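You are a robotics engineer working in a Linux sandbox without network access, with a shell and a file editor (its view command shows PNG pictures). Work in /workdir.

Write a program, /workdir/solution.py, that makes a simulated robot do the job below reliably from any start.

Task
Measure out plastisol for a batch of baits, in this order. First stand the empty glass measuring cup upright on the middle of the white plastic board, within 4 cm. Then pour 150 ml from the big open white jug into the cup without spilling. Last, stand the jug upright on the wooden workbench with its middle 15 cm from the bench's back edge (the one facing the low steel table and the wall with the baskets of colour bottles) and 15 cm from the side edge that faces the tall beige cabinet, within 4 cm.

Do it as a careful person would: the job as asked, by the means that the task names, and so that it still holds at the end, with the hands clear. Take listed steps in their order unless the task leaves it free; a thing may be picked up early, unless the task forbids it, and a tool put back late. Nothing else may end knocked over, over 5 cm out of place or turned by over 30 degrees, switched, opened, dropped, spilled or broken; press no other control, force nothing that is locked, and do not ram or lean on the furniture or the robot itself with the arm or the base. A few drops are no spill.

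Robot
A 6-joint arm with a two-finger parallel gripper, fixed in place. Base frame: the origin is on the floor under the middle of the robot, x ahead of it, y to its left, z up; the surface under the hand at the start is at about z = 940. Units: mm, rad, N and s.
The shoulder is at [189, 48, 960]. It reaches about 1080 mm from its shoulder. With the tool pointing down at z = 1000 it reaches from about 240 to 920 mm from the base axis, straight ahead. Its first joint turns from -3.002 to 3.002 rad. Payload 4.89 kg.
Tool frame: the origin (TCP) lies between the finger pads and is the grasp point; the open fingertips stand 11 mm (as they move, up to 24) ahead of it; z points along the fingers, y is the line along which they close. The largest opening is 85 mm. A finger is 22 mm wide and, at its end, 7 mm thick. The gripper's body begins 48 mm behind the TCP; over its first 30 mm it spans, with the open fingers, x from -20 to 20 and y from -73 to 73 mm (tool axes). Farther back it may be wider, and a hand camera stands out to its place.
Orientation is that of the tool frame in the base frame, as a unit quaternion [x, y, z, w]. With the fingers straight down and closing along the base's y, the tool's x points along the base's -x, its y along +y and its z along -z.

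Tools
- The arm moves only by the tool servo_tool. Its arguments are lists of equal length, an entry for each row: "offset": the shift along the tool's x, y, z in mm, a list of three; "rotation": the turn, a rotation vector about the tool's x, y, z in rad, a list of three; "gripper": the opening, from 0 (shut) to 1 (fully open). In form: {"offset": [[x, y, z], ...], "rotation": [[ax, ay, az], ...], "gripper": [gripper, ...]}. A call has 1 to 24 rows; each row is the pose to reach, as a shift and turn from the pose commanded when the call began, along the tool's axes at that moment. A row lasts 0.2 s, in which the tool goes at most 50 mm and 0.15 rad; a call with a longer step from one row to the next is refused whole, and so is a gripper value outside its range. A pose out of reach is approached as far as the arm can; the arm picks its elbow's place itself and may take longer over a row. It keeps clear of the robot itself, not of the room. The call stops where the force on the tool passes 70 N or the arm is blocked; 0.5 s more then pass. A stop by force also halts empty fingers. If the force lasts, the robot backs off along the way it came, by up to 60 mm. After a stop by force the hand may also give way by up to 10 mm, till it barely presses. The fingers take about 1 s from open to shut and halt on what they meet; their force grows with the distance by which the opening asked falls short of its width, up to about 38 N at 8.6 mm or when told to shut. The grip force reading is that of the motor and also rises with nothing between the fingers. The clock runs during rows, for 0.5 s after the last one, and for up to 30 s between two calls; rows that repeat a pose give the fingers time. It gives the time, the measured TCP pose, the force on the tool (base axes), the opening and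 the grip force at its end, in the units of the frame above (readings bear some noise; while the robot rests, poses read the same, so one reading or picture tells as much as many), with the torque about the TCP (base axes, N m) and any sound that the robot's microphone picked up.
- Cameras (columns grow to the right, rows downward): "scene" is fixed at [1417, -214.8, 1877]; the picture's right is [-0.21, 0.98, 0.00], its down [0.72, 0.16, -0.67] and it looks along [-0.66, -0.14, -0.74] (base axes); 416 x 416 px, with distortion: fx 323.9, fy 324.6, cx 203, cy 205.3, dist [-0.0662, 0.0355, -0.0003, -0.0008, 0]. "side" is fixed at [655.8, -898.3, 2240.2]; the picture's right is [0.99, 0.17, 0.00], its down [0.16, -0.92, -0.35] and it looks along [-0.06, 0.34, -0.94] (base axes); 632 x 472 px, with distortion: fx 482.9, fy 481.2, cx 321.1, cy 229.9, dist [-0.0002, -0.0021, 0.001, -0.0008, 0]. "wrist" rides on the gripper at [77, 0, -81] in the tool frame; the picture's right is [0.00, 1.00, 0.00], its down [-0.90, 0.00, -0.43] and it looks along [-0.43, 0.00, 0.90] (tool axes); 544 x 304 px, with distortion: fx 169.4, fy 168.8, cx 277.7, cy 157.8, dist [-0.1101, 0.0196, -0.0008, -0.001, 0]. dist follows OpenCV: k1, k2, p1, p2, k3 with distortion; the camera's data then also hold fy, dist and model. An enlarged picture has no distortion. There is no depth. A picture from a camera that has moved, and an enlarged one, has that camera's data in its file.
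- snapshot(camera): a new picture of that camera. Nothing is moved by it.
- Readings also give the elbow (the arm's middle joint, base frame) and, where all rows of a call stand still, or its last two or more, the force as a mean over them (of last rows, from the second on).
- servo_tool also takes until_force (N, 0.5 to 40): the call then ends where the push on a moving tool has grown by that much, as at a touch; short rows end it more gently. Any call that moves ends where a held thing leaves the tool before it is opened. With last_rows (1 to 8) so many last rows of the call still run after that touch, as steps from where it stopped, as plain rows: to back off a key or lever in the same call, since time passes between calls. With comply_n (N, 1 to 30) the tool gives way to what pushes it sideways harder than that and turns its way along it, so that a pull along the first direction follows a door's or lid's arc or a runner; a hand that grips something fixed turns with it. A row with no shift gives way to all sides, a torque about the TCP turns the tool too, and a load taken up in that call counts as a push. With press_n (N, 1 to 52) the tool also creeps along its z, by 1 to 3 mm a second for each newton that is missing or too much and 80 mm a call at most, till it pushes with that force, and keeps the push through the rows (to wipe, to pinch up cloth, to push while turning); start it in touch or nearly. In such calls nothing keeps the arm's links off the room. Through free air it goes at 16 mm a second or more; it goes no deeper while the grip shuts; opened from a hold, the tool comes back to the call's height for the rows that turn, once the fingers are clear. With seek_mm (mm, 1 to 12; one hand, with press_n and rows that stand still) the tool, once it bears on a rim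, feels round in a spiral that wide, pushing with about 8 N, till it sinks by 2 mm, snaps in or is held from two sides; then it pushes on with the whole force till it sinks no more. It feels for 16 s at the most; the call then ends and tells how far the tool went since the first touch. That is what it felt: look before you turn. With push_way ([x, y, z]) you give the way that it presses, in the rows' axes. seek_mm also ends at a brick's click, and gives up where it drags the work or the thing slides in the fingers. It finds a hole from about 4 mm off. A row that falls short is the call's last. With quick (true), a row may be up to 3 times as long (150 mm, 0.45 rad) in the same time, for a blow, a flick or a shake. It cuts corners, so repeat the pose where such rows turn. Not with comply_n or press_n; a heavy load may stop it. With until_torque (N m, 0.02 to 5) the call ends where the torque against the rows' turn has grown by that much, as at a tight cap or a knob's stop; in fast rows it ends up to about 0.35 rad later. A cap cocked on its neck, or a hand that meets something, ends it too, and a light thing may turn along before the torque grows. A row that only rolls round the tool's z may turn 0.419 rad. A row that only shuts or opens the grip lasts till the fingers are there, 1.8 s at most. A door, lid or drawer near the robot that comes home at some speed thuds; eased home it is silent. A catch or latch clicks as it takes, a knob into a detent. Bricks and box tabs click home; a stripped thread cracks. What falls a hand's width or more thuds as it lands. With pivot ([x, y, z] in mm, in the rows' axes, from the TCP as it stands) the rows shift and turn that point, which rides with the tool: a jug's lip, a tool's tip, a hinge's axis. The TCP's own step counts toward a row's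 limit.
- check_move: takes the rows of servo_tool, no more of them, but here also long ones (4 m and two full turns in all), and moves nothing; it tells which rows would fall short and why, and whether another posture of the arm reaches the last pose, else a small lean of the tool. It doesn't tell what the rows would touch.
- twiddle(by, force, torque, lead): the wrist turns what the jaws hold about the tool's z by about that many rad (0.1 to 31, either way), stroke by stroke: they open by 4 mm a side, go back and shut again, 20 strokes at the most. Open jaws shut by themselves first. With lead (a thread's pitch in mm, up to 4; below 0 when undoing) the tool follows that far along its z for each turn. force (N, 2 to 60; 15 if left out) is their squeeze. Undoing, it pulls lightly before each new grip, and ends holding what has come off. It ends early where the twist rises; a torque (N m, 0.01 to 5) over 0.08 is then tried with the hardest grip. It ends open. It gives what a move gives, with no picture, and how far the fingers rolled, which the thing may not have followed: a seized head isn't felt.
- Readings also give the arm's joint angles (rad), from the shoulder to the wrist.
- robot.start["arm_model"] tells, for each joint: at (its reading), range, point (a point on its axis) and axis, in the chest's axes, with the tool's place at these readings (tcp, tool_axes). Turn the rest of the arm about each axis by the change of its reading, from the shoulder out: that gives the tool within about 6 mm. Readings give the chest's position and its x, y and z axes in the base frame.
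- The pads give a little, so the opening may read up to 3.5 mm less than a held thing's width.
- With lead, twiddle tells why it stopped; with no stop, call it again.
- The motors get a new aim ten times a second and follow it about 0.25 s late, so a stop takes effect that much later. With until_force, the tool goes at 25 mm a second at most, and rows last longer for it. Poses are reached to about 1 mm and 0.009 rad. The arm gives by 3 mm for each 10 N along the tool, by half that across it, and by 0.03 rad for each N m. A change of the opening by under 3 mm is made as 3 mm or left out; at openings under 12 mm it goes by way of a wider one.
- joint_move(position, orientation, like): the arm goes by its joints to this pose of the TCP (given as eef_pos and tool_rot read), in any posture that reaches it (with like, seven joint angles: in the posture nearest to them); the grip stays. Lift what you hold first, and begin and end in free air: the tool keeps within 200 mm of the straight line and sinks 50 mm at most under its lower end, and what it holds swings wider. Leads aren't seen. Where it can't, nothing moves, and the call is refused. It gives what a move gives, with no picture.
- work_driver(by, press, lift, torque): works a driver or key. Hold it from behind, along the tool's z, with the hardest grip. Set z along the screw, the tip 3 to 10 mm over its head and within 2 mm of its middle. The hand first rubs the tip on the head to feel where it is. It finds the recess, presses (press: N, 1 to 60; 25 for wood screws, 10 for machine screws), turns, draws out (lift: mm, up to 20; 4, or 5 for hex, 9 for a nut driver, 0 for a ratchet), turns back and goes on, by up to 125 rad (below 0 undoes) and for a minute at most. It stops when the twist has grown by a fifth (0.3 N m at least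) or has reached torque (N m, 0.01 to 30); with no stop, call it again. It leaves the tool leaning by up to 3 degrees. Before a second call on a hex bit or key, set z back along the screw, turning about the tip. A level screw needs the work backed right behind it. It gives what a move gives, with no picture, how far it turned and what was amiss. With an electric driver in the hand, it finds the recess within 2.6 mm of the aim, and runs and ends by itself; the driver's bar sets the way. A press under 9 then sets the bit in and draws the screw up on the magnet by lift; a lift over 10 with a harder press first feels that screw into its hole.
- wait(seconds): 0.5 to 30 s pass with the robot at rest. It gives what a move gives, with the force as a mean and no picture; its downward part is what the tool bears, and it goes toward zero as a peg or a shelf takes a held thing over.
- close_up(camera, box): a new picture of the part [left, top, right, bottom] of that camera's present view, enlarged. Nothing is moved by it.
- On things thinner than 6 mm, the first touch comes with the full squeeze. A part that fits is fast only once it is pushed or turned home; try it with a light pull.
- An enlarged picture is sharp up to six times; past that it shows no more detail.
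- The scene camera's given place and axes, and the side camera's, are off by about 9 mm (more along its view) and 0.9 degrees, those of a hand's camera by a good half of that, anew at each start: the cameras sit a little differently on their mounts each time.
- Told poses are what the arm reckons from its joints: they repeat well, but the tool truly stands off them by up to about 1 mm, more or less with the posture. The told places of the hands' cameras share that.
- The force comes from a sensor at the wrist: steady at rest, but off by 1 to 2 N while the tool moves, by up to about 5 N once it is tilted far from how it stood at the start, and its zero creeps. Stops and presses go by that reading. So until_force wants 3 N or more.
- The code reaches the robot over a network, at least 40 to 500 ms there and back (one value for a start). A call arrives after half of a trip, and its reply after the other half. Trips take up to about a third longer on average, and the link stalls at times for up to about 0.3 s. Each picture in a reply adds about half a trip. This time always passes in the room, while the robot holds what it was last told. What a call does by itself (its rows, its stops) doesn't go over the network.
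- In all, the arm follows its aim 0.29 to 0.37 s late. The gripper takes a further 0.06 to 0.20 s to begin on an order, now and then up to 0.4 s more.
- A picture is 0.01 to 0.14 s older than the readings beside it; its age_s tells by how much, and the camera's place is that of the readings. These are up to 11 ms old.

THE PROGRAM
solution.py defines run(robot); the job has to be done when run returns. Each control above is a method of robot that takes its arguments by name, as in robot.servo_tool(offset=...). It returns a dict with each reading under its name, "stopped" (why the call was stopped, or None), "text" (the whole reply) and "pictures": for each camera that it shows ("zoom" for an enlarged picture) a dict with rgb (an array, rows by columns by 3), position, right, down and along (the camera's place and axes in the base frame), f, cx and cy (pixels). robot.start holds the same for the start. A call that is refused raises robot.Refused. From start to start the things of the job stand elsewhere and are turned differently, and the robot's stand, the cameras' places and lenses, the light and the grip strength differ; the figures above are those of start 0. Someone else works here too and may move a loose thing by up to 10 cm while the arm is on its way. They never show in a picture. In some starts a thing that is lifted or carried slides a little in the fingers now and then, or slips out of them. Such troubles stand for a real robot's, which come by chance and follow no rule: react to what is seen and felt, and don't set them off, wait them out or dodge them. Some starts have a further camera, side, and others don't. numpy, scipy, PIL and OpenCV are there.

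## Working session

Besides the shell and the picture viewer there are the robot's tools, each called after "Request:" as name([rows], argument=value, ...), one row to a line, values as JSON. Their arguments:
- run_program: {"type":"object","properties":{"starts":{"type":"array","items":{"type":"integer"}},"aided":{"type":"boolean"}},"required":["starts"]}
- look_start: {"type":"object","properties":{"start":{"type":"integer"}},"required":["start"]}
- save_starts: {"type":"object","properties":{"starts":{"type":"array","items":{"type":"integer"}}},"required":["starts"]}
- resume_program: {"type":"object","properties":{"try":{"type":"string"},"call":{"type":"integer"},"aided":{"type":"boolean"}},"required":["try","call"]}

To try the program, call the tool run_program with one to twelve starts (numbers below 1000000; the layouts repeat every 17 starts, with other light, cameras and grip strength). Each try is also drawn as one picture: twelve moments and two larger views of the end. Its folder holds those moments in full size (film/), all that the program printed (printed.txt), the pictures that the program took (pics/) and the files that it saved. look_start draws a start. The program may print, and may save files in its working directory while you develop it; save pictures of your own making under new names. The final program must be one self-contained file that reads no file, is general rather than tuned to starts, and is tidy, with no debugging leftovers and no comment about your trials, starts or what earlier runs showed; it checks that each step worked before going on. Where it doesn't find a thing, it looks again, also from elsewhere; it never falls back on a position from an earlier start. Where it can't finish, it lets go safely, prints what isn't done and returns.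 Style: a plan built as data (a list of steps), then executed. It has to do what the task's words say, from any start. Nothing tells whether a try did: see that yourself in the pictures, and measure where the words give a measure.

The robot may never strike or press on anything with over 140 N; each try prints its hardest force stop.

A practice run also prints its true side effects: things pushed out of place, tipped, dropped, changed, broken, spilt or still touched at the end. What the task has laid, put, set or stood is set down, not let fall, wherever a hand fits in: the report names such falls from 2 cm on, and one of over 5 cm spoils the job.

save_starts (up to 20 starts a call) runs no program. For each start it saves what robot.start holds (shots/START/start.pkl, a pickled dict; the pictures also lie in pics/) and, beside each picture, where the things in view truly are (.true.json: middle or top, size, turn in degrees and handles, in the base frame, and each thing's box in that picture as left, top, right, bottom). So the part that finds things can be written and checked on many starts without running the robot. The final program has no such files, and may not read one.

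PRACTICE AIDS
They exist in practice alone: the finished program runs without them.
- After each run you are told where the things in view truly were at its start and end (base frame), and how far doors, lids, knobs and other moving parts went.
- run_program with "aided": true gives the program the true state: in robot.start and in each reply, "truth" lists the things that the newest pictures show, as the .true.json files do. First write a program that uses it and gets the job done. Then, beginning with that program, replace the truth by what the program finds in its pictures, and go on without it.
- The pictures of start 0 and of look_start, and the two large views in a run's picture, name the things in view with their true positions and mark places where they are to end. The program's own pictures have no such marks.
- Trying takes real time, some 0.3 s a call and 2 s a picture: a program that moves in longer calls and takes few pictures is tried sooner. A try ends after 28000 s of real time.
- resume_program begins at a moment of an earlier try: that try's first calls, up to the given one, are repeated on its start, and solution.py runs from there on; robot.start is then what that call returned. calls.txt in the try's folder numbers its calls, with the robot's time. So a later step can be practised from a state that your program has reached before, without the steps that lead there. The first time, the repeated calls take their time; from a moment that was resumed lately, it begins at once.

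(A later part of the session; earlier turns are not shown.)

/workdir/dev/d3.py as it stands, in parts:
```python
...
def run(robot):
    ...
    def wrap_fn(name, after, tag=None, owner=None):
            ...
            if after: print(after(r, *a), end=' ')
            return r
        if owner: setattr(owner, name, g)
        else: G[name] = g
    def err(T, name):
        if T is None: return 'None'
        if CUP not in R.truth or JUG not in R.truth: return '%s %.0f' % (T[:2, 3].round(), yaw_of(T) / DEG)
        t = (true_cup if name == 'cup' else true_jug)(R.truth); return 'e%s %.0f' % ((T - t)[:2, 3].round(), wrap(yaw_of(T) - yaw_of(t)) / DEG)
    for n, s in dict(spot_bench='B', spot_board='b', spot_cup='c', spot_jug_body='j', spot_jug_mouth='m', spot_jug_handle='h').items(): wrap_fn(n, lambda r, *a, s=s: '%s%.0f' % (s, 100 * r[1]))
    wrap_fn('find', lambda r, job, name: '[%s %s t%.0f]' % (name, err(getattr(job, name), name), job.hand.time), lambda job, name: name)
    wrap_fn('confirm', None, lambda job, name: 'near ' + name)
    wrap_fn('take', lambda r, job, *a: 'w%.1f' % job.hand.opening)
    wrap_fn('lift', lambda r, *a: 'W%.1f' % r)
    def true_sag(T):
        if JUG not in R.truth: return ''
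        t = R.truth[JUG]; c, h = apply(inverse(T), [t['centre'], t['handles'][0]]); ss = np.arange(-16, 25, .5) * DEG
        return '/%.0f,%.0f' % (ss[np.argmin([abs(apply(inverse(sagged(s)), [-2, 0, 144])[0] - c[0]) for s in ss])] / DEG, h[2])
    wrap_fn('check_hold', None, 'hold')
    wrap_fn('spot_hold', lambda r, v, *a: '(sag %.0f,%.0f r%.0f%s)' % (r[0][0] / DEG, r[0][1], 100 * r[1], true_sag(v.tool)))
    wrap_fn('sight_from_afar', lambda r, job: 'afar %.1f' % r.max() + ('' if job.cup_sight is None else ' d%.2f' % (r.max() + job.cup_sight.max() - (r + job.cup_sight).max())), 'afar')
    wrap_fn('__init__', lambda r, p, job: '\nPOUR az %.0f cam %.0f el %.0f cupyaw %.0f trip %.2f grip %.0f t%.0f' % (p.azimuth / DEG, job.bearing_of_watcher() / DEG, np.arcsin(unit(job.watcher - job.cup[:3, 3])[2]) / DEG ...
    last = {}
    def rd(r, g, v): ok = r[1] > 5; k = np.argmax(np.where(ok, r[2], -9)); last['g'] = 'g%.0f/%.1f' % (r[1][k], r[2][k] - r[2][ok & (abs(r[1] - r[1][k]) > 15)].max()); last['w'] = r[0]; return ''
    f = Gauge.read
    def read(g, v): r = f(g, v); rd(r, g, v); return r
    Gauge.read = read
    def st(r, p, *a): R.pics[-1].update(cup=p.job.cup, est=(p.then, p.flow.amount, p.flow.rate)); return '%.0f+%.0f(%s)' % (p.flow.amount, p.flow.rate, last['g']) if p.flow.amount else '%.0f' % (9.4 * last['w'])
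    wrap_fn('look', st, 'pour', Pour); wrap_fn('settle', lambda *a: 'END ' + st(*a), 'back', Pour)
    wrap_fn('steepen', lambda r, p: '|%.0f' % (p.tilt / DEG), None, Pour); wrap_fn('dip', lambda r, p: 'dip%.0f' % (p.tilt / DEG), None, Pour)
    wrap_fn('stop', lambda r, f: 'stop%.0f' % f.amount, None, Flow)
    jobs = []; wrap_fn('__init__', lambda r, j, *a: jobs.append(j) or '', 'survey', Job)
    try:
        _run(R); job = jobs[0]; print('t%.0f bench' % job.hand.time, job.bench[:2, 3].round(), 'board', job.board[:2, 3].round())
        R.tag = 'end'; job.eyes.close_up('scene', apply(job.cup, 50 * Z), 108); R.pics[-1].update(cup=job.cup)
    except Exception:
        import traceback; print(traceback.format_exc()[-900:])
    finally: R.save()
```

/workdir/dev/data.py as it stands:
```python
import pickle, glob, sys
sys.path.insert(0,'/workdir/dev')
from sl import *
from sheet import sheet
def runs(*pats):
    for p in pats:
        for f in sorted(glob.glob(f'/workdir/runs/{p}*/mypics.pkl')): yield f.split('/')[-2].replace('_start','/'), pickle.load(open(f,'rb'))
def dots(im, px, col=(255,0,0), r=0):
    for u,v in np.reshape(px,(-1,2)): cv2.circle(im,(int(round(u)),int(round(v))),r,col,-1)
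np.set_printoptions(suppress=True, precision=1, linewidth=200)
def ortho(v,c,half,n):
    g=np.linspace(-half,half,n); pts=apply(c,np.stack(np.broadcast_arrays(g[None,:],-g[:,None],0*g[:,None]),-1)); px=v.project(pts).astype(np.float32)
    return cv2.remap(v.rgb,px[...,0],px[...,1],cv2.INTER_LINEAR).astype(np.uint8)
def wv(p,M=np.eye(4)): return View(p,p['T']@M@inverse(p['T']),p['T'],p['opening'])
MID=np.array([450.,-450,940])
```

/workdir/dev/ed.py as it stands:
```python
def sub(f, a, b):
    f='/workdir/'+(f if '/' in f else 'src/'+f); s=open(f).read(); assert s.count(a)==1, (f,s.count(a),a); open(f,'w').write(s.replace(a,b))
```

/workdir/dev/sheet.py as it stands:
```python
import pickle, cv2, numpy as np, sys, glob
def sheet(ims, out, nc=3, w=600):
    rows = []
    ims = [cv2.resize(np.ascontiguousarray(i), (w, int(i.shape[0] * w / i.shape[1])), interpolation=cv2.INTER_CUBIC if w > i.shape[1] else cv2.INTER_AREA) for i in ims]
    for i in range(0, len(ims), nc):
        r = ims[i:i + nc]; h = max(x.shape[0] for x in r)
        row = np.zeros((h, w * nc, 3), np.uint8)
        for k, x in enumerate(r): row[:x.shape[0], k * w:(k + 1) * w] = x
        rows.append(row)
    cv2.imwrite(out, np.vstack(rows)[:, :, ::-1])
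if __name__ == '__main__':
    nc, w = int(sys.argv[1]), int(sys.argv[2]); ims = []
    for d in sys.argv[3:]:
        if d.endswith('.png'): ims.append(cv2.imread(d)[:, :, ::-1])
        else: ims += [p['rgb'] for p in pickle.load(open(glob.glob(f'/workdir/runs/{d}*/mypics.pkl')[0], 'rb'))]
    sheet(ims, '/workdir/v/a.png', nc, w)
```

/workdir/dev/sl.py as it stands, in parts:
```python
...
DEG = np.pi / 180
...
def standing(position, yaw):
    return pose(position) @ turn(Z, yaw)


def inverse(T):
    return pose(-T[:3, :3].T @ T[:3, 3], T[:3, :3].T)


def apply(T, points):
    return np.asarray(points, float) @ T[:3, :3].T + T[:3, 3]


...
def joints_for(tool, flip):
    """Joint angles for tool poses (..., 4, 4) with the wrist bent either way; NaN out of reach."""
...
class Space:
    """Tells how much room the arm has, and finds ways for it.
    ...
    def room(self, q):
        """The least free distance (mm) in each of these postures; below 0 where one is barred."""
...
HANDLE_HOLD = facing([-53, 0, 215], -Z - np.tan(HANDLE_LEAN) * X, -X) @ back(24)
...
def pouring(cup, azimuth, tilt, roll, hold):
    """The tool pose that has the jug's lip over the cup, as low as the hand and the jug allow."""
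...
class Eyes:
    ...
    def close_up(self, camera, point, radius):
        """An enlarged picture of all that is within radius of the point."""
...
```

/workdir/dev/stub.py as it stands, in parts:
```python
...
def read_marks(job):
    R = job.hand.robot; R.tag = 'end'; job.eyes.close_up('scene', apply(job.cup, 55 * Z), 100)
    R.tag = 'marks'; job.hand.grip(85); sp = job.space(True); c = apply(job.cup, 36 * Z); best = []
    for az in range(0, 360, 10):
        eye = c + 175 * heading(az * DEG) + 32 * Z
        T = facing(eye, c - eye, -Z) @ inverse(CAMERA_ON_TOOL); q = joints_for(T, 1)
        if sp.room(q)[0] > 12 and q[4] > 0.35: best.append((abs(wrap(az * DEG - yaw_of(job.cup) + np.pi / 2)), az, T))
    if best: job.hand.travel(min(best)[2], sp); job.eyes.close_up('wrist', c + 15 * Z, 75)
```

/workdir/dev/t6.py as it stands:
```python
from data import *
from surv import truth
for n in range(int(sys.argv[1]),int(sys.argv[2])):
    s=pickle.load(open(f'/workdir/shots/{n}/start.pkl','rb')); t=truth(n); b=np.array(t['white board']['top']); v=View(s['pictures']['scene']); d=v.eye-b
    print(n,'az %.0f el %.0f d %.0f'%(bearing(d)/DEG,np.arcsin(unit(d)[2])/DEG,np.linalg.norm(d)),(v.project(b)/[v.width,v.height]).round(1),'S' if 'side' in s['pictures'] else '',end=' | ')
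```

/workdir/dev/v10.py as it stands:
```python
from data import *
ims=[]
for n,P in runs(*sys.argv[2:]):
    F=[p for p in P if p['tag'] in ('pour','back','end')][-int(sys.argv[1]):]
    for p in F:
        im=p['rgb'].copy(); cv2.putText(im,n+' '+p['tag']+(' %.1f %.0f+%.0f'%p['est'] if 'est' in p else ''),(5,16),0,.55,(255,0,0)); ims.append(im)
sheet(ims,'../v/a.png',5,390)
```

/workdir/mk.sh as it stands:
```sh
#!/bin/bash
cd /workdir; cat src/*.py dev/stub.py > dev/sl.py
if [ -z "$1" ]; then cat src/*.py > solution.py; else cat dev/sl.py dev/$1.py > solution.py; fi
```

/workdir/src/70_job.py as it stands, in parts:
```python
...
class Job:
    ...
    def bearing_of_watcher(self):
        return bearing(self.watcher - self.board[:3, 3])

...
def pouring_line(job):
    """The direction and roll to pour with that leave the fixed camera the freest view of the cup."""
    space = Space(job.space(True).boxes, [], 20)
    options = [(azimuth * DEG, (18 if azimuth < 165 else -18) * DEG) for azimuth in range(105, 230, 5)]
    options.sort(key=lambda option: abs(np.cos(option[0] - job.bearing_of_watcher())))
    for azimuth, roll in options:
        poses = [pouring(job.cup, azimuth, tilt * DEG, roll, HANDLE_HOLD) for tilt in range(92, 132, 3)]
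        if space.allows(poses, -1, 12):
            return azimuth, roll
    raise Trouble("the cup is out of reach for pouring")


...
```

View /workdir/v/a.png

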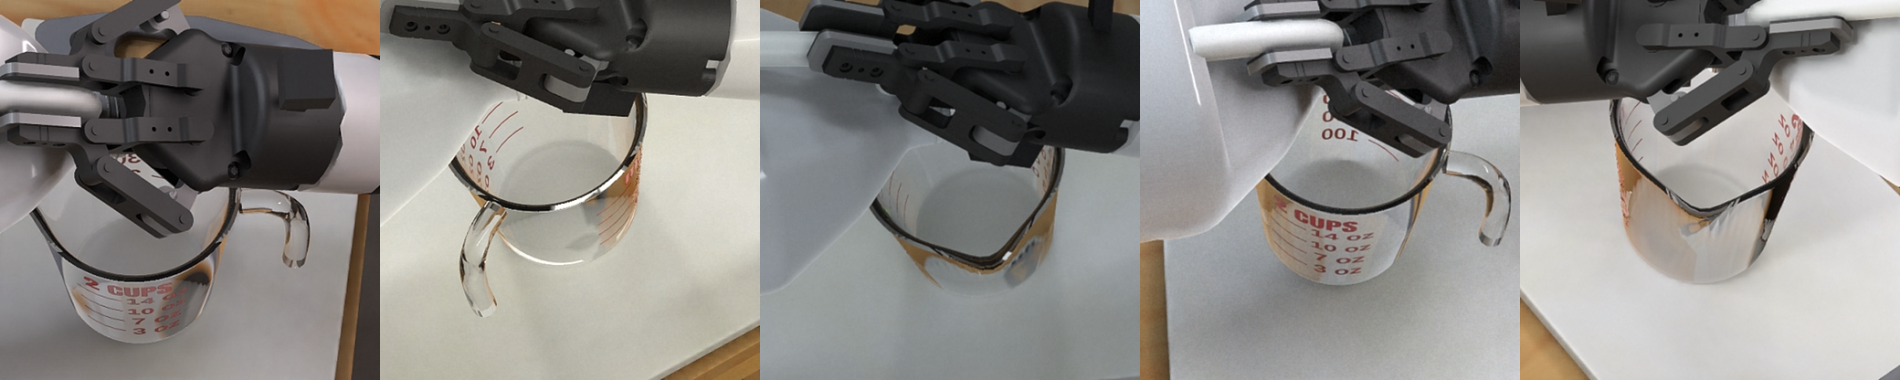

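```bash
cd /workdir/dev && grep -n -i "roll" /tmp/src_v2/*.py *.py | grep -v "^sl.py" | cut -c1-220 | head -30; python3 - <<'EOF'
from data import *
for c in [(680,-372),(780,-422),(680,-322),(730,-372),(780,-322)]:
    cup=standing([c[0],c[1],951],0); x,y=c[0]-500,c[1]+122
    sp=Space([([x,y-1200,0],[x+1800,y,951])],[],20); print(c)
    for roll in (-30,-18,0,18,30):
        row=[]
        for az in range(85,260,10):
            P=np.array([pouring(cup,az*DEG,t*DEG,roll*DEG,HANDLE_HOLD) for t in range(92,132,3)]); q=joints_for(P,-1)
            row.append('%4.0f'%max(sp.room(q).min(),-99))
        lip=apply(P[6]@inverse(HANDLE_HOLD),[0,0,288])[2]-951
        print('%4d'%roll,''.join(row),' mouth z %.0f'%lip)
print('    ',''.join('%4d'%a for a in range(85,260,10)))
EOF
```

```text
/tmp/src_v2/20_arm.py:55:        roll = np.arctan2((np.cross(x, link) * z).sum(-1), -(link * x).sum(-1))
/tmp/src_v2/20_arm.py:56:    return np.stack([base, shoulder, elbow, nod, bend, roll], -1)
/tmp/src_v2/35_things.py:78:def pouring(cup, azimuth, tilt, roll, hold):
/tmp/src_v2/35_things.py:81:    jug = standing(lip, azimuth) @ turn(Y, tilt) @ pose([1 - JUG_NECK, 0, -JUG_HEIGHT]) @ turn(Z, roll)
/tmp/src_v2/60_gauge.py:39:    The near and the far wall are unrolled, so that the liquid's foot and its top become level lines.
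/tmp/src_v2/70_job.py:144:    """The direction and roll to pour with that leave the fixed camera the freest view of the cup."""
/tmp/src_v2/70_job.py:148:    for azimuth, roll in options:
/tmp/src_v2/70_job.py:149:        poses = [pouring(job.cup, azimuth, tilt * DEG, roll, HANDLE_HOLD) for tilt in range(92, 132, 3)]
/tmp/src_v2/70_job.py:151:            return azimuth, roll
d1.py:28:    hand = job.hand; R = hand.robot; az, roll = pouring_line(job); th = 99.5 + (6.3 - job.jug_weight) * 3.0
d1.py:30:    hand.move(pouring(job.cup, az, (th - 2) * DEG, roll, job.hold), mm=12, rad=0.05); check_hold(job)
d1.py:33:        hand.move(pouring(job.cup, az, (th + 0.7 * k) * DEG, roll, job.hold)); R.tag = 'pour'
d1.py:36:    hand.move(pouring(job.cup, az, (th - 1) * DEG, roll, job.hold)); R.tag = 'back'; job.eyes.close_up('scene', apply(job.cup, 55 * Z), 100); print()
d2.py:31:    hand = job.hand; R = hand.robot; az, roll = pouring_line(job); th = 103.5 + (6.3 - job.jug_weight) * 2.0
d2.py:33:    hand.move(pouring(job.cup, az, (th - 1) * DEG, roll, job.hold), mm=22, rad=0.09); check_hold(job)
d2.py:38:            hand.move(pouring(job.cup, az, th * DEG, roll, job.hold)); th += 1.0; w = hand.weigh(); t = hand.time
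d2.py:44:    hand.move(pouring(job.cup, az, (th - 7) * DEG, roll, job.hold), rad=.13); R.tag = 'back'; job.eyes.close_up('scene', apply(job.cup, 50 * Z), 85); print()
e20.py:4:    def lip(th, roll): return standing(L, AZ) @ turn(Y, th * DEG) @ pose([-18, 0, -288]) @ turn(Z, roll * DEG) @ G
e20.py:5:    def test(th, roll, n=4):
e20.py:6:        a.go(lip(th, roll)); F = [a.wait(0.5)['mean force'][2] for _ in range(n)]
e20.py:7:        print(th, roll, F, round(F[-1] - F[0], 2), a.r['wrist_torque'])
e20.py:8:    for roll in (2, 4, 8, 12, 16, 22): test(109.5, roll)
old_arm.py:55:        roll = np.arctan2((np.cross(x, link) * z).sum(-1), -(link * x).sum(-1))
old_arm.py:56:    return np.stack([base, shoulder, elbow, nod, bend, roll], -1)
t1.py:8:    for roll in (-18,18):
t1.py:9:        print(ex,ey,roll,[az for az in range(60,280,10) if sp.allows([raised(pouring(cup@turn(Z,(az+90)*DEG),az*DEG,90*DEG,0,HANDLE_HOLD),60)],-1,10) and sp.allows([pouring(cup@turn(Z,(az+90)*DEG),az*DEG,t*DEG,ro
xl.py:142:        roll = np.arctan2((np.cross(x, link) * z).sum(-1), -(link * x).sum(-1))
xl.py:143:    return np.stack([base, shoulder, elbow, nod, bend, roll], -1)
(680, -372)
 -30  -66 -31 -15   6  26  26  28  41  52  57  56  51  40  30  24   6 -44 -44  mouth z 181
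 -18  -51 -11   4  23  25  24  28  40  50  56  56  50  40  30  17  -0 -14 -35  mouth z 181
   0  -30  13  27  27  25  25  28  39  50  55  55  50  39  26   5 -10 -22 -31  mouth z 177
  18  -12  17  29  27  25  24  30  40  50  56  56  50  40  14  -4 -17 -28 -35  mouth z 181
  30   -2  20  30  28  26  26  30  40  51  56  57  52  41   8  -9 -22 -31 -38  mouth z 181
(780, -422)
 -30  -67 -31 -17   4  26  26  28  41  52  57  56  51  40  30  26  13 -28 -99  mouth z 181
 -18  -52 -11   3  21  25  24  28  40  50  56  56  50  40  30  23   6  -9 -99  mouth z 181
   0  -32  12  26  27  25  25  28  39  50  55  55  50  39  28  12  -5 -18 -99  mouth z 177
  18  -13  16  29  27  25  24  30  40  50  56  56  50  40  22   3 -12 -99 -99  mouth z 181
  30   -3  19  30  28  26  26  30  40  51  56  57  52  41  16  -3 -17 -99 -99  mouth z 181
(680, -322)
 -30  -81 -36 -22  -2  21  26  28  41  52  57  56  51  40  30  26  11 -38 -48  mouth z 181
 -18  -66 -21  -2  16  25  24  28  40  50  56  56  50  40  30  21   4 -11 -26  mouth z 181
   0  -47   2  22  27  25  25  28  39  50  55  55  50  39  28   9  -7 -20 -29  mouth z 177
  18  -30  10  27  27  25  24  30  40  50  56  56  50  40  19   1 -14 -25 -33  mouth z 181
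  30  -20  13  30  28  26  26  30  40  51  56  57  52  41  13  -5 -19 -29 -36  mouth z 181
(730, -372)
 -30  -74 -33 -19   1  24  26  28  41  52  57  56  51  40  30  26  12 -32 -45  mouth z 181
 -18  -59 -13   0  19  25  24  28  40  50  56  56  50  40  30  22   5 -10 -23  mouth z 181
   0  -39  10  24  27  25  25  28  39  50  55  55  50  39  28  11  -6 -19 -29  mouth z 177
  18  -21  13  29  27  25  24  30  40  50  56  56  50  40  21   2 -13 -25 -33  mouth z 181
  30  -11  16  30  28  26  26  30  40  51  56  57  52  41  15  -4 -18 -28 -36  mouth z 181
(780, -322)
 -30  -91 -51 -27  -9  12  26  28  41  52  57  56  51  40  30  26  22   4 -38  mouth z 181
 -18  -77 -36  -7   9  25  24  28  40  50  56  56  50  40  30  24  15  -2 -16  mouth z 181
   0  -59 -14  17  27  25  25  28  39  50  55  55  50  39  28  21   3 -12 -24  mouth z 177
  18  -44   4  22  27  25  24  30  40  50  56  56  50  40  28  11  -5 -19 -29  mouth z 181
  30  -35   7  25  28  26  26  30  40  51  56  57  52  41  26   5 -10 -23 -32  mouth z 181
       85  95 105 115 125 135 145 155 165 175 185 195 205 215 225 235 245 255
```

```bash
cd /workdir && cat dev/e20.py dev/t1.py; grep -l "^109.5 " runs/*/printed.txt | head; for f in $(grep -l "^109.5 " runs/*/printed.txt | head -2); do head -c 1200 $f; done; cd dev; python3 v10.py 10 '046*start137' '046*start122' '046*start128'
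```

```text
def main(a):
    a.g = 0; G = along(16, 61, 208); T0 = a.T; J = T0 @ inverse(G); AZ = 205 * DEG; h = heading(AZ)
    L = apply(J, [18, 0, 288]) + 6 * Z
    def lip(th, roll): return standing(L, AZ) @ turn(Y, th * DEG) @ pose([-18, 0, -288]) @ turn(Z, roll * DEG) @ G
    def test(th, roll, n=4):
        a.go(lip(th, roll)); F = [a.wait(0.5)['mean force'][2] for _ in range(n)]
        print(th, roll, F, round(F[-1] - F[0], 2), a.r['wrist_torque'])
    for roll in (2, 4, 8, 12, 16, 22): test(109.5, roll)
    a.zoom(L - 110 * Z, 100, 'scene')
    for th in (110.5, 111.5, 112.5, 113.5): test(th, 22, 5)
    a.zoom(L - 110 * Z, 100, 'scene')
exec(''.join(open('/workdir/src/'+f).read() for f in ('10_geometry.py','20_arm.py','30_hand.py','35_things.py')))
sp=Space([([150,-1400,0],[2000,-150,1240])],[],85)
for T in [facing([280,-430,1370],-Z,-X),facing([400,-380,1370],-Z,Y),facing([540,-330,1370],[0.45,0,-1],X)]:
    q=joints_for(T,1); print(q.round(2),sp.room(q))
for ex,ey in ((180,-200),(180,-250),(230,-200),(230,-250),(230,-300),(280,-250),(280,-300)):
    sp=Space([([ex,-1400,0],[2000,ey,965])],[],17)
    cup=standing([ex+500,ey-122,951],0)
    for roll in (-18,18):
        print(ex,ey,roll,[az for az in range(60,280,10) if sp.allows([raised(pouring(cup@turn(Z,(az+90)*DEG),az*DEG,90*DEG,0,HANDLE_HOLD),60)],-1,10) and sp.allows([pouring(cup@turn(Z,(az+90)*DEG),az*DEG,t*DEG,roll*DEG,HANDLE_HOLD) for t in range(94,125,3)],-1,10)])
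for t in (90,96,100,104,108,112,118,124): print(t,(apply(pouring(cup,90*DEG,t*DEG,18*DEG,HANDLE_HOLD)@inverse(HANDLE_HOLD)@turn(Z,-18*DEG),[18,0,288])[2]-1067).round(1),end='; ')
runs/037_start1/printed.txt
109.5 2 [-2.47, -2.44, -2.44, -2.43] 0.04 [0.02, 1.17, -0.65]
109.5 4 [-2.38, -2.45, -2.38, -2.39] -0.01 [0.04, 1.13, -0.64]
109.5 8 [-2.03, -1.82, -1.66, -1.56] 0.47 [0.04, 1.05, -0.59]
109.5 12 [-1.37, -1.32, -1.19, -1.14] 0.23 [0.06, 1.0, -0.59]
109.5 16 [-1.1, -1.06, -1.04, -1.03] 0.07 [0.06, 1.01, -0.62]
109.5 22 [-0.75, -0.72, -0.71, -0.72] 0.03 [0.07, 1.08, -0.68]
110.5 22 [-0.62, -0.57, -0.57, -0.57, -0.57] 0.05 [0.14, 0.99, -0.71]
111.5 22 [-0.79, -0.75, -0.7, -0.68, -0.71] 0.08 [0.16, 0.92, -0.65]
112.5 22 [-0.19, -0.12, -0.05, -0.08, -0.03] 0.16 [0.17, 0.98, -0.66]
113.5 22 [-0.25, -0.19, -0.19, -0.17, -0.15] 0.1 [0.18, 0.99, -0.66]
```

View /workdir/v/a.png

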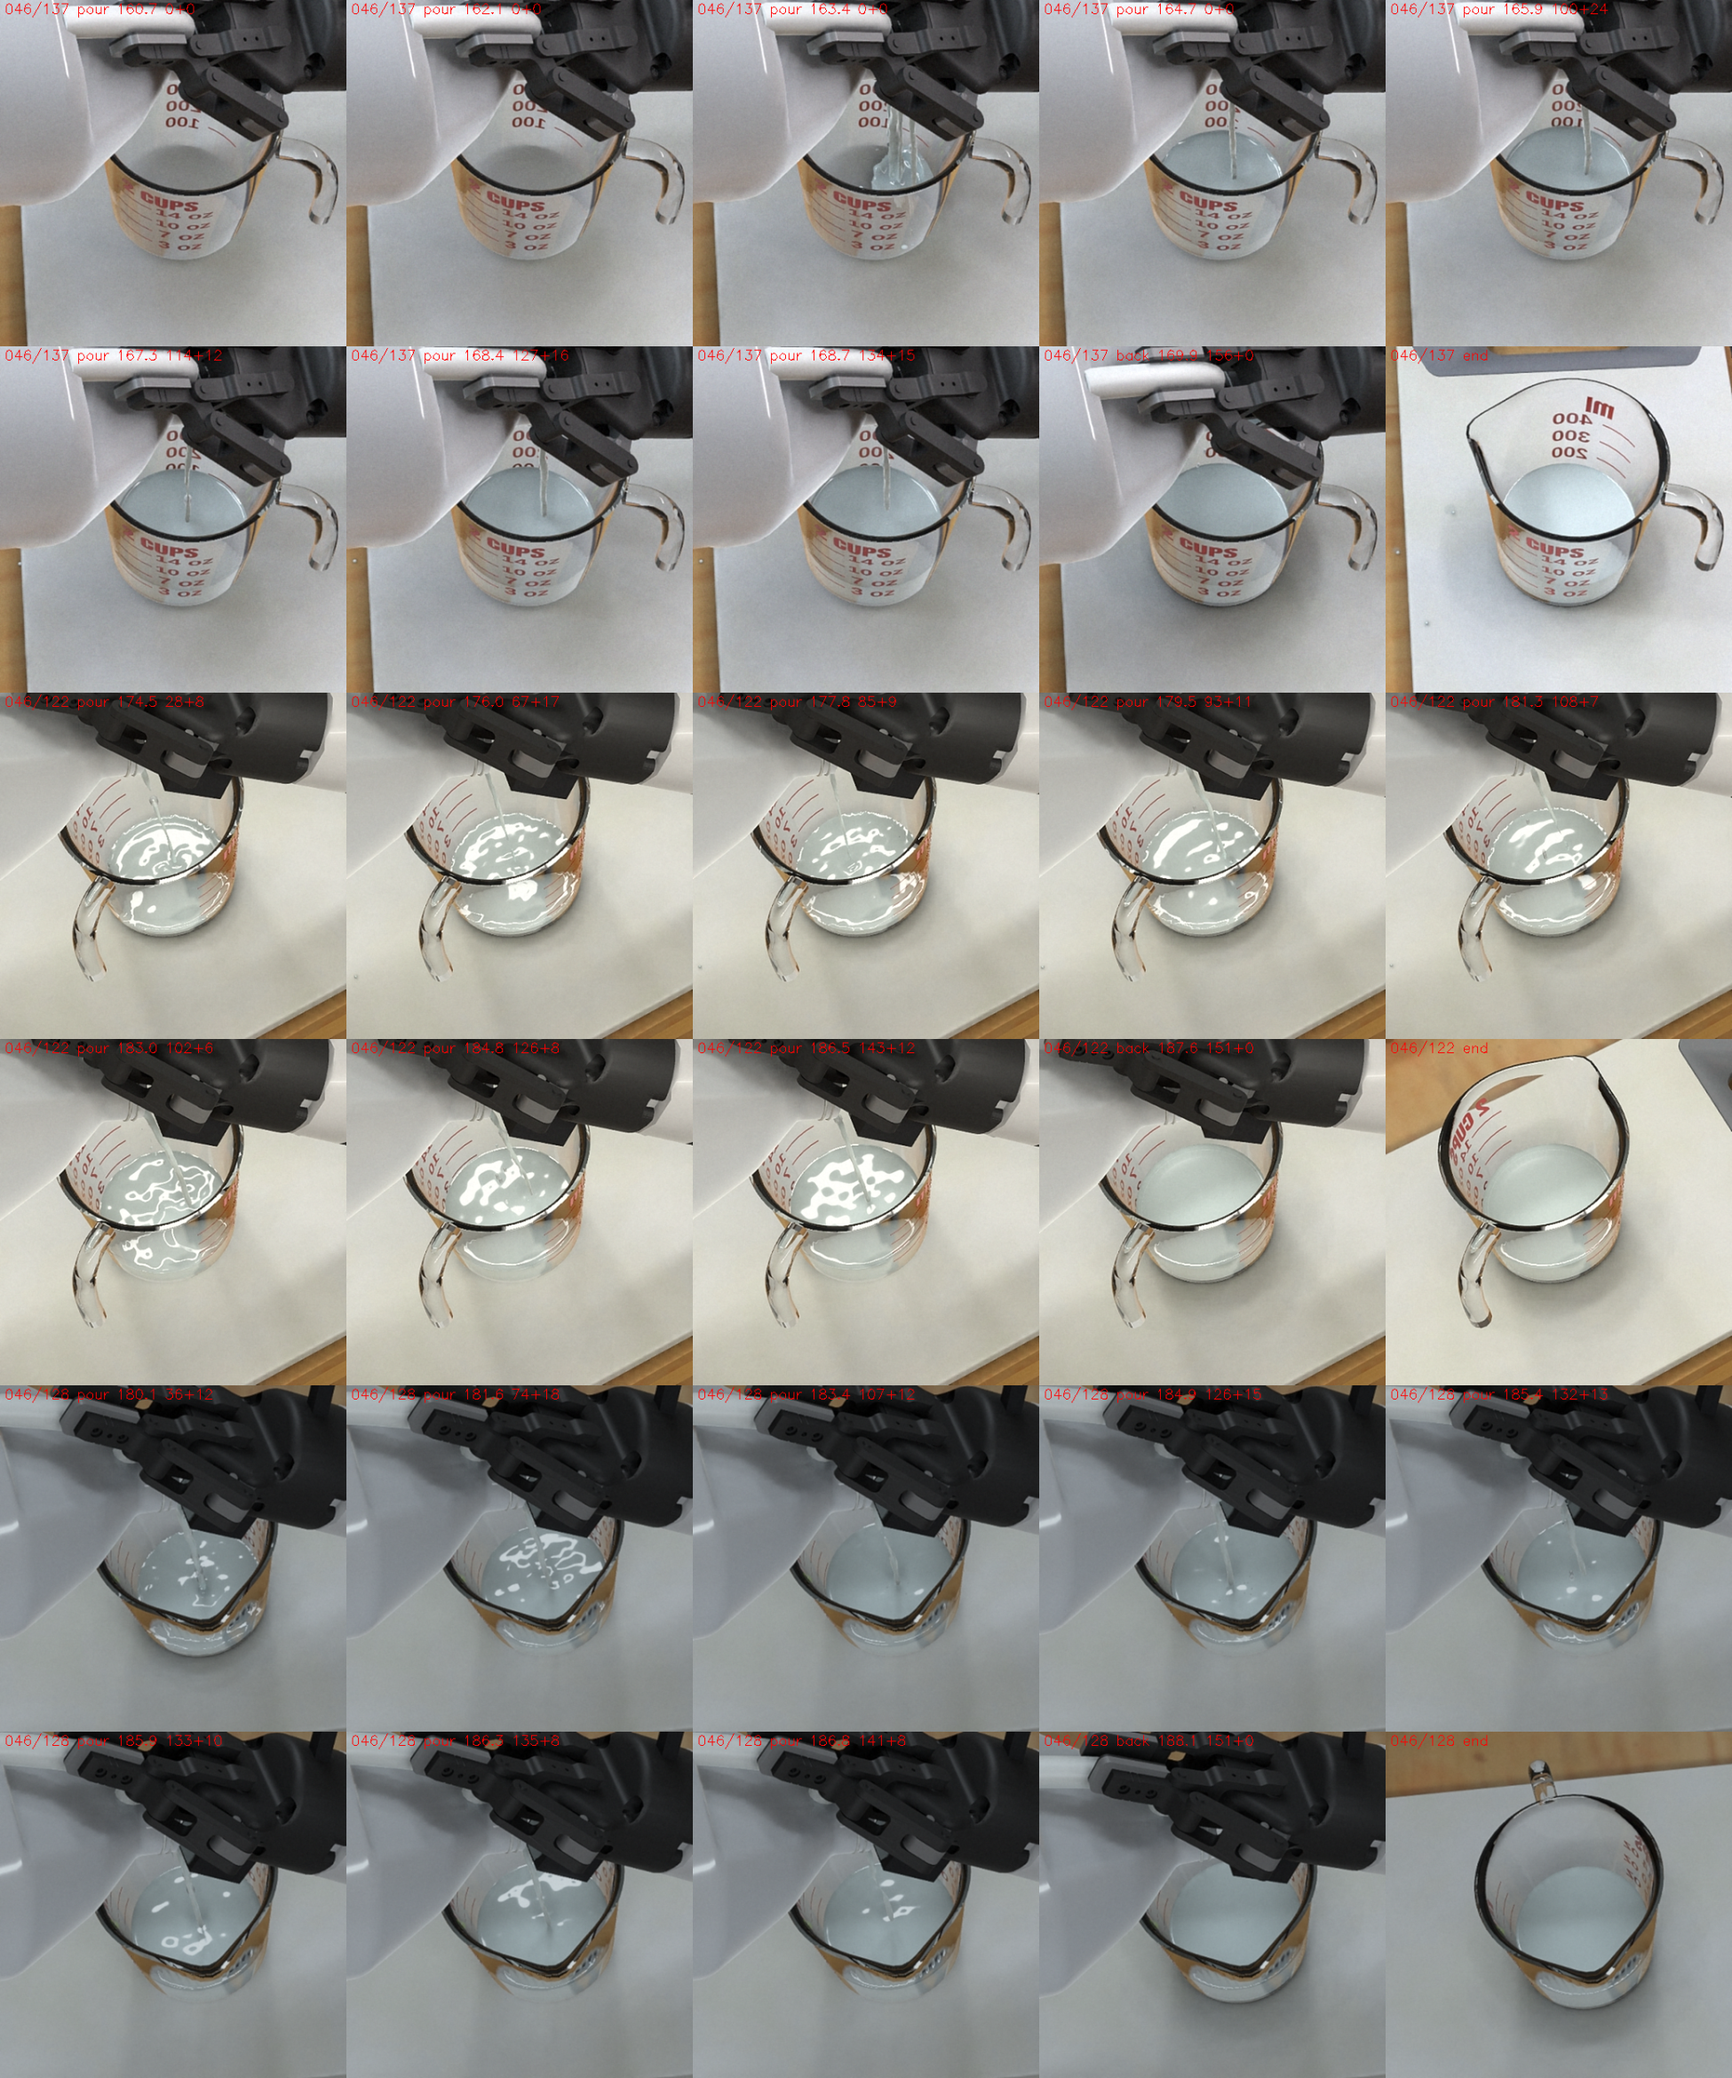

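Request:
save_starts(starts=[140,141,142,143,144,145,146,147,148,149,150,151,152,153,154,155,156,157,158,159])

```text
shots/140: start.pkl, pics/000_scene.true.json, pics/000_wrist.true.json, pics/000_side.true.json
shots/141: start.pkl, pics/000_scene.true.json, pics/000_wrist.true.json, pics/000_side.true.json
shots/142: start.pkl, pics/000_scene.true.json, pics/000_wrist.true.json, pics/000_side.true.json
shots/143: start.pkl, pics/000_scene.true.json, pics/000_wrist.true.json, pics/000_side.true.json
shots/144: start.pkl, pics/000_scene.true.json, pics/000_wrist.true.json, pics/000_side.true.json
shots/145: start.pkl, pics/000_scene.true.json, pics/000_wrist.true.json, pics/000_side.true.json
shots/146: start.pkl, pics/000_scene.true.json, pics/000_wrist.true.json, pics/000_side.true.json
shots/147: start.pkl, pics/000_scene.true.json, pics/000_wrist.true.json, pics/000_side.true.json
shots/148: start.pkl, pics/000_scene.true.json, pics/000_wrist.true.json, pics/000_side.true.json
shots/149: start.pkl, pics/000_scene.true.json, pics/000_wrist.true.json, pics/000_side.true.json
shots/150: start.pkl, pics/000_scene.true.json, pics/000_wrist.true.json, pics/000_side.true.json
shots/151: start.pkl, pics/000_scene.true.json, pics/000_wrist.true.json, pics/000_side.true.json
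shots/152: start.pkl, pics/000_scene.true.json, pics/000_wrist.true.json, pics/000_side.true.json
shots/153: start.pkl, pics/000_scene.true.json, pics/000_wrist.true.json, pics/000_side.true.json
shots/154: start.pkl, pics/000_scene.true.json, pics/000_wrist.true.json, pics/000_side.true.json
shots/155: start.pkl, pics/000_scene.true.json, pics/000_wrist.true.json, pics/000_side.true.json
shots/156: start.pkl, pics/000_scene.true.json, pics/000_wrist.true.json, pics/000_side.true.json
shots/157: start.pkl, pics/000_scene.true.json, pics/000_wrist.true.json, pics/000_side.true.json
shots/158: start.pkl, pics/000_scene.true.json, pics/000_wrist.true.json, pics/000_side.true.json
shots/159: start.pkl, pics/000_scene.true.json, pics/000_wrist.true.json, pics/000_side.true.json
```

Request:
save_starts(starts=[160,161,162,163,164,165,166,167,168,169,170,171,172,173,174,175,176,177,178,179])

```text
shots/160: start.pkl, pics/000_scene.true.json, pics/000_wrist.true.json, pics/000_side.true.json
shots/161: start.pkl, pics/000_scene.true.json, pics/000_wrist.true.json, pics/000_side.true.json
shots/162: start.pkl, pics/000_scene.true.json, pics/000_wrist.true.json, pics/000_side.true.json
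shots/163: start.pkl, pics/000_scene.true.json, pics/000_wrist.true.json, pics/000_side.true.json
shots/164: start.pkl, pics/000_scene.true.json, pics/000_wrist.true.json, pics/000_side.true.json
shots/165: start.pkl, pics/000_scene.true.json, pics/000_wrist.true.json, pics/000_side.true.json
shots/166: start.pkl, pics/000_scene.true.json, pics/000_wrist.true.json, pics/000_side.true.json
shots/167: start.pkl, pics/000_scene.true.json, pics/000_wrist.true.json, pics/000_side.true.json
shots/168: start.pkl, pics/000_scene.true.json, pics/000_wrist.true.json, pics/000_side.true.json
shots/169: start.pkl, pics/000_scene.true.json, pics/000_wrist.true.json, pics/000_side.true.json
shots/170: start.pkl, pics/000_scene.true.json, pics/000_wrist.true.json, pics/000_side.true.json
shots/171: start.pkl, pics/000_scene.true.json, pics/000_wrist.true.json, pics/000_side.true.json
shots/172: start.pkl, pics/000_scene.true.json, pics/000_wrist.true.json, pics/000_side.true.json
shots/173: start.pkl, pics/000_scene.true.json, pics/000_wrist.true.json, pics/000_side.true.json
shots/174: start.pkl, pics/000_scene.true.json, pics/000_wrist.true.json, pics/000_side.true.json
shots/175: start.pkl, pics/000_scene.true.json, pics/000_wrist.true.json, pics/000_side.true.json
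shots/176: start.pkl, pics/000_scene.true.json, pics/000_wrist.true.json, pics/000_side.true.json
shots/177: start.pkl, pics/000_scene.true.json, pics/000_wrist.true.json, pics/000_side.true.json
shots/178: start.pkl, pics/000_scene.true.json, pics/000_wrist.true.json, pics/000_side.true.json
shots/179: start.pkl, pics/000_scene.true.json, pics/000_wrist.true.json, pics/000_side.true.json
```

Request:
save_starts(starts=[180,181,182,183,184,185,186,187,188,189,190,191,192,193,194,195,196,197,198,199])

```text
shots/180: start.pkl, pics/000_scene.true.json, pics/000_wrist.true.json, pics/000_side.true.json
shots/181: start.pkl, pics/000_scene.true.json, pics/000_wrist.true.json, pics/000_side.true.json
shots/182: start.pkl, pics/000_scene.true.json, pics/000_wrist.true.json, pics/000_side.true.json
shots/183: start.pkl, pics/000_scene.true.json, pics/000_wrist.true.json, pics/000_side.true.json
shots/184: start.pkl, pics/000_scene.true.json, pics/000_wrist.true.json, pics/000_side.true.json
shots/185: start.pkl, pics/000_scene.true.json, pics/000_wrist.true.json, pics/000_side.true.json
shots/186: start.pkl, pics/000_scene.true.json, pics/000_wrist.true.json, pics/000_side.true.json
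shots/187: start.pkl, pics/000_scene.true.json, pics/000_wrist.true.json, pics/000_side.true.json
shots/188: start.pkl, pics/000_scene.true.json, pics/000_wrist.true.json, pics/000_side.true.json
shots/189: start.pkl, pics/000_scene.true.json, pics/000_wrist.true.json, pics/000_side.true.json
shots/190: start.pkl, pics/000_scene.true.json, pics/000_wrist.true.json, pics/000_side.true.json
shots/191: start.pkl, pics/000_scene.true.json, pics/000_wrist.true.json, pics/000_side.true.json
shots/192: start.pkl, pics/000_scene.true.json, pics/000_wrist.true.json, pics/000_side.true.json
shots/193: start.pkl, pics/000_scene.true.json, pics/000_wrist.true.json, pics/000_side.true.json
shots/194: start.pkl, pics/000_scene.true.json, pics/000_wrist.true.json, pics/000_side.true.json
shots/195: start.pkl, pics/000_scene.true.json, pics/000_wrist.true.json, pics/000_side.true.json
shots/196: start.pkl, pics/000_scene.true.json, pics/000_wrist.true.json, pics/000_side.true.json
shots/197: start.pkl, pics/000_scene.true.json, pics/000_wrist.true.json, pics/000_side.true.json
shots/198: start.pkl, pics/000_scene.true.json, pics/000_wrist.true.json, pics/000_side.true.json
shots/199: start.pkl, pics/000_scene.true.json, pics/000_wrist.true.json, pics/000_side.true.json
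```

```bash
cd /workdir/dev && python3 t6.py 140 200 | sed 's/\[[^]]*\]//g; s/ S / /g'; python3 - <<'EOF'
from ed import sub
sub('70_job.py','''    options = [(azimuth * DEG, (18 if azimuth < 165 else -18) * DEG) for azimuth in range(105, 230, 5)]
    options.sort(key=lambda option: abs(np.cos(option[0] - job.bearing_of_watcher())))
    for azimuth, roll in options:
''','''
    def hiding(option):
        aside, roll = option[0] - job.bearing_of_watcher(), option[1]
        return abs(np.cos(aside)) + 0.32 * (roll * np.sin(aside) > 0)

    for azimuth, roll in sorted(product(np.arange(105, 230, 5) * DEG, (18 * DEG, -18 * DEG)), key=hiding):
''')
sub('dev/d3.py',"R.pics[-1].update(cup=job.cup)\n","R.pics[-1].update(cup=job.cup); read_marks(job); R.pics[-1].update(cup=job.cup)\n")
sub('dev/stub.py',"R = job.hand.robot; R.tag = 'end'; job.eyes.close_up('scene', apply(job.cup, 55 * Z), 100)\n    R.tag","R = job.hand.robot\n    R.tag")
sub('dev/d3.py',"'\\nPOUR az %.0f cam","'\\nPOUR az %.0f/%.0f cam")
sub('dev/d3.py',"(p.azimuth / DEG, job","(p.azimuth / DEG, p.roll / DEG, job")
# quieter
sub('dev/d3.py',"wrap_fn(n, lambda r, *a, s=s: '%s%.0f' % (s, 100 * r[1]))","pass")
EOF
cd ..; ./mk.sh d3
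```

```text
140 az -168 el 52 d 1351  | 141 az 6 el 64 d 1238  | 142 az -119 el 37 d 1377  | 143 az -93 el 42 d 1404  | 144 az -135 el 46 d 1375  | 145 az -138 el 41 d 1356  | 146 az -120 el 49 d 1371  | 147 az -69 el 33 d 1327  | 148 az -134 el 35 d 1358  | 149 az -119 el 40 d 1392  | 150 az 2 el 40 d 1167  | 151 az -109 el 40 d 1472  | 152 az -129 el 40 d 1356  | 153 az 3 el 52 d 1217  | 154 az -149 el 36 d 1326  | 155 az -144 el 38 d 1371  | 156 az -166 el 46 d 1321  | 157 az -78 el 53 d 1399  | 158 az -25 el 60 d 1281  | 159 az -115 el 41 d 1382  | 160 az 14 el 48 d 1134  | 161 az -139 el 36 d 1359  | 162 az -120 el 52 d 1380  | 163 az -111 el 42 d 1388  | 164 az -109 el 53 d 1732  | 165 az -119 el 36 d 1379  | 166 az -154 el 48 d 1330  | 167 az -27 el 42 d 1262  | 168 az -78 el 36 d 1366  | 169 az -140 el 36 d 1361  | 170 az 10 el 62 d 1243  | 171 az -90 el 53 d 1370  | 172 az -163 el 50 d 1344  | 173 az 18 el 47 d 1146  | 174 az -160 el 51 d 1428  | 175 az -149 el 45 d 1345  | 176 az -63 el 37 d 1321  | 177 az -28 el 45 d 1263  | 178 az -108 el 38 d 1413  | 179 az -129 el 43 d 1371  | 180 az -140 el 43 d 1359  | 181 az -109 el 41 d 1383  | 182 az -137 el 42 d 1354  | 183 az -149 el 37 d 1319  | 184 az 9 el 43 d 1164  | 185 az -88 el 44 d 1352  | 186 az -103 el 43 d 1745  | 187 az -157 el 41 d 1359  | 188 az -147 el 37 d 1342  | 189 az -158 el 55 d 1689  | 190 az -31 el 57 d 1279  | 191 az -141 el 32 d 1455  | 192 az 3 el 50 d 1190  | 193 az -101 el 40 d 1399  | 194 az -30 el 46 d 1272  | 195 az -29 el 42 d 1231  | 196 az -61 el 34 d 2064  | 197 az -103 el 49 d 1430  | 198 az -142 el 48 d 1365  | 199 az -143 el 43 d 1352  | 
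```

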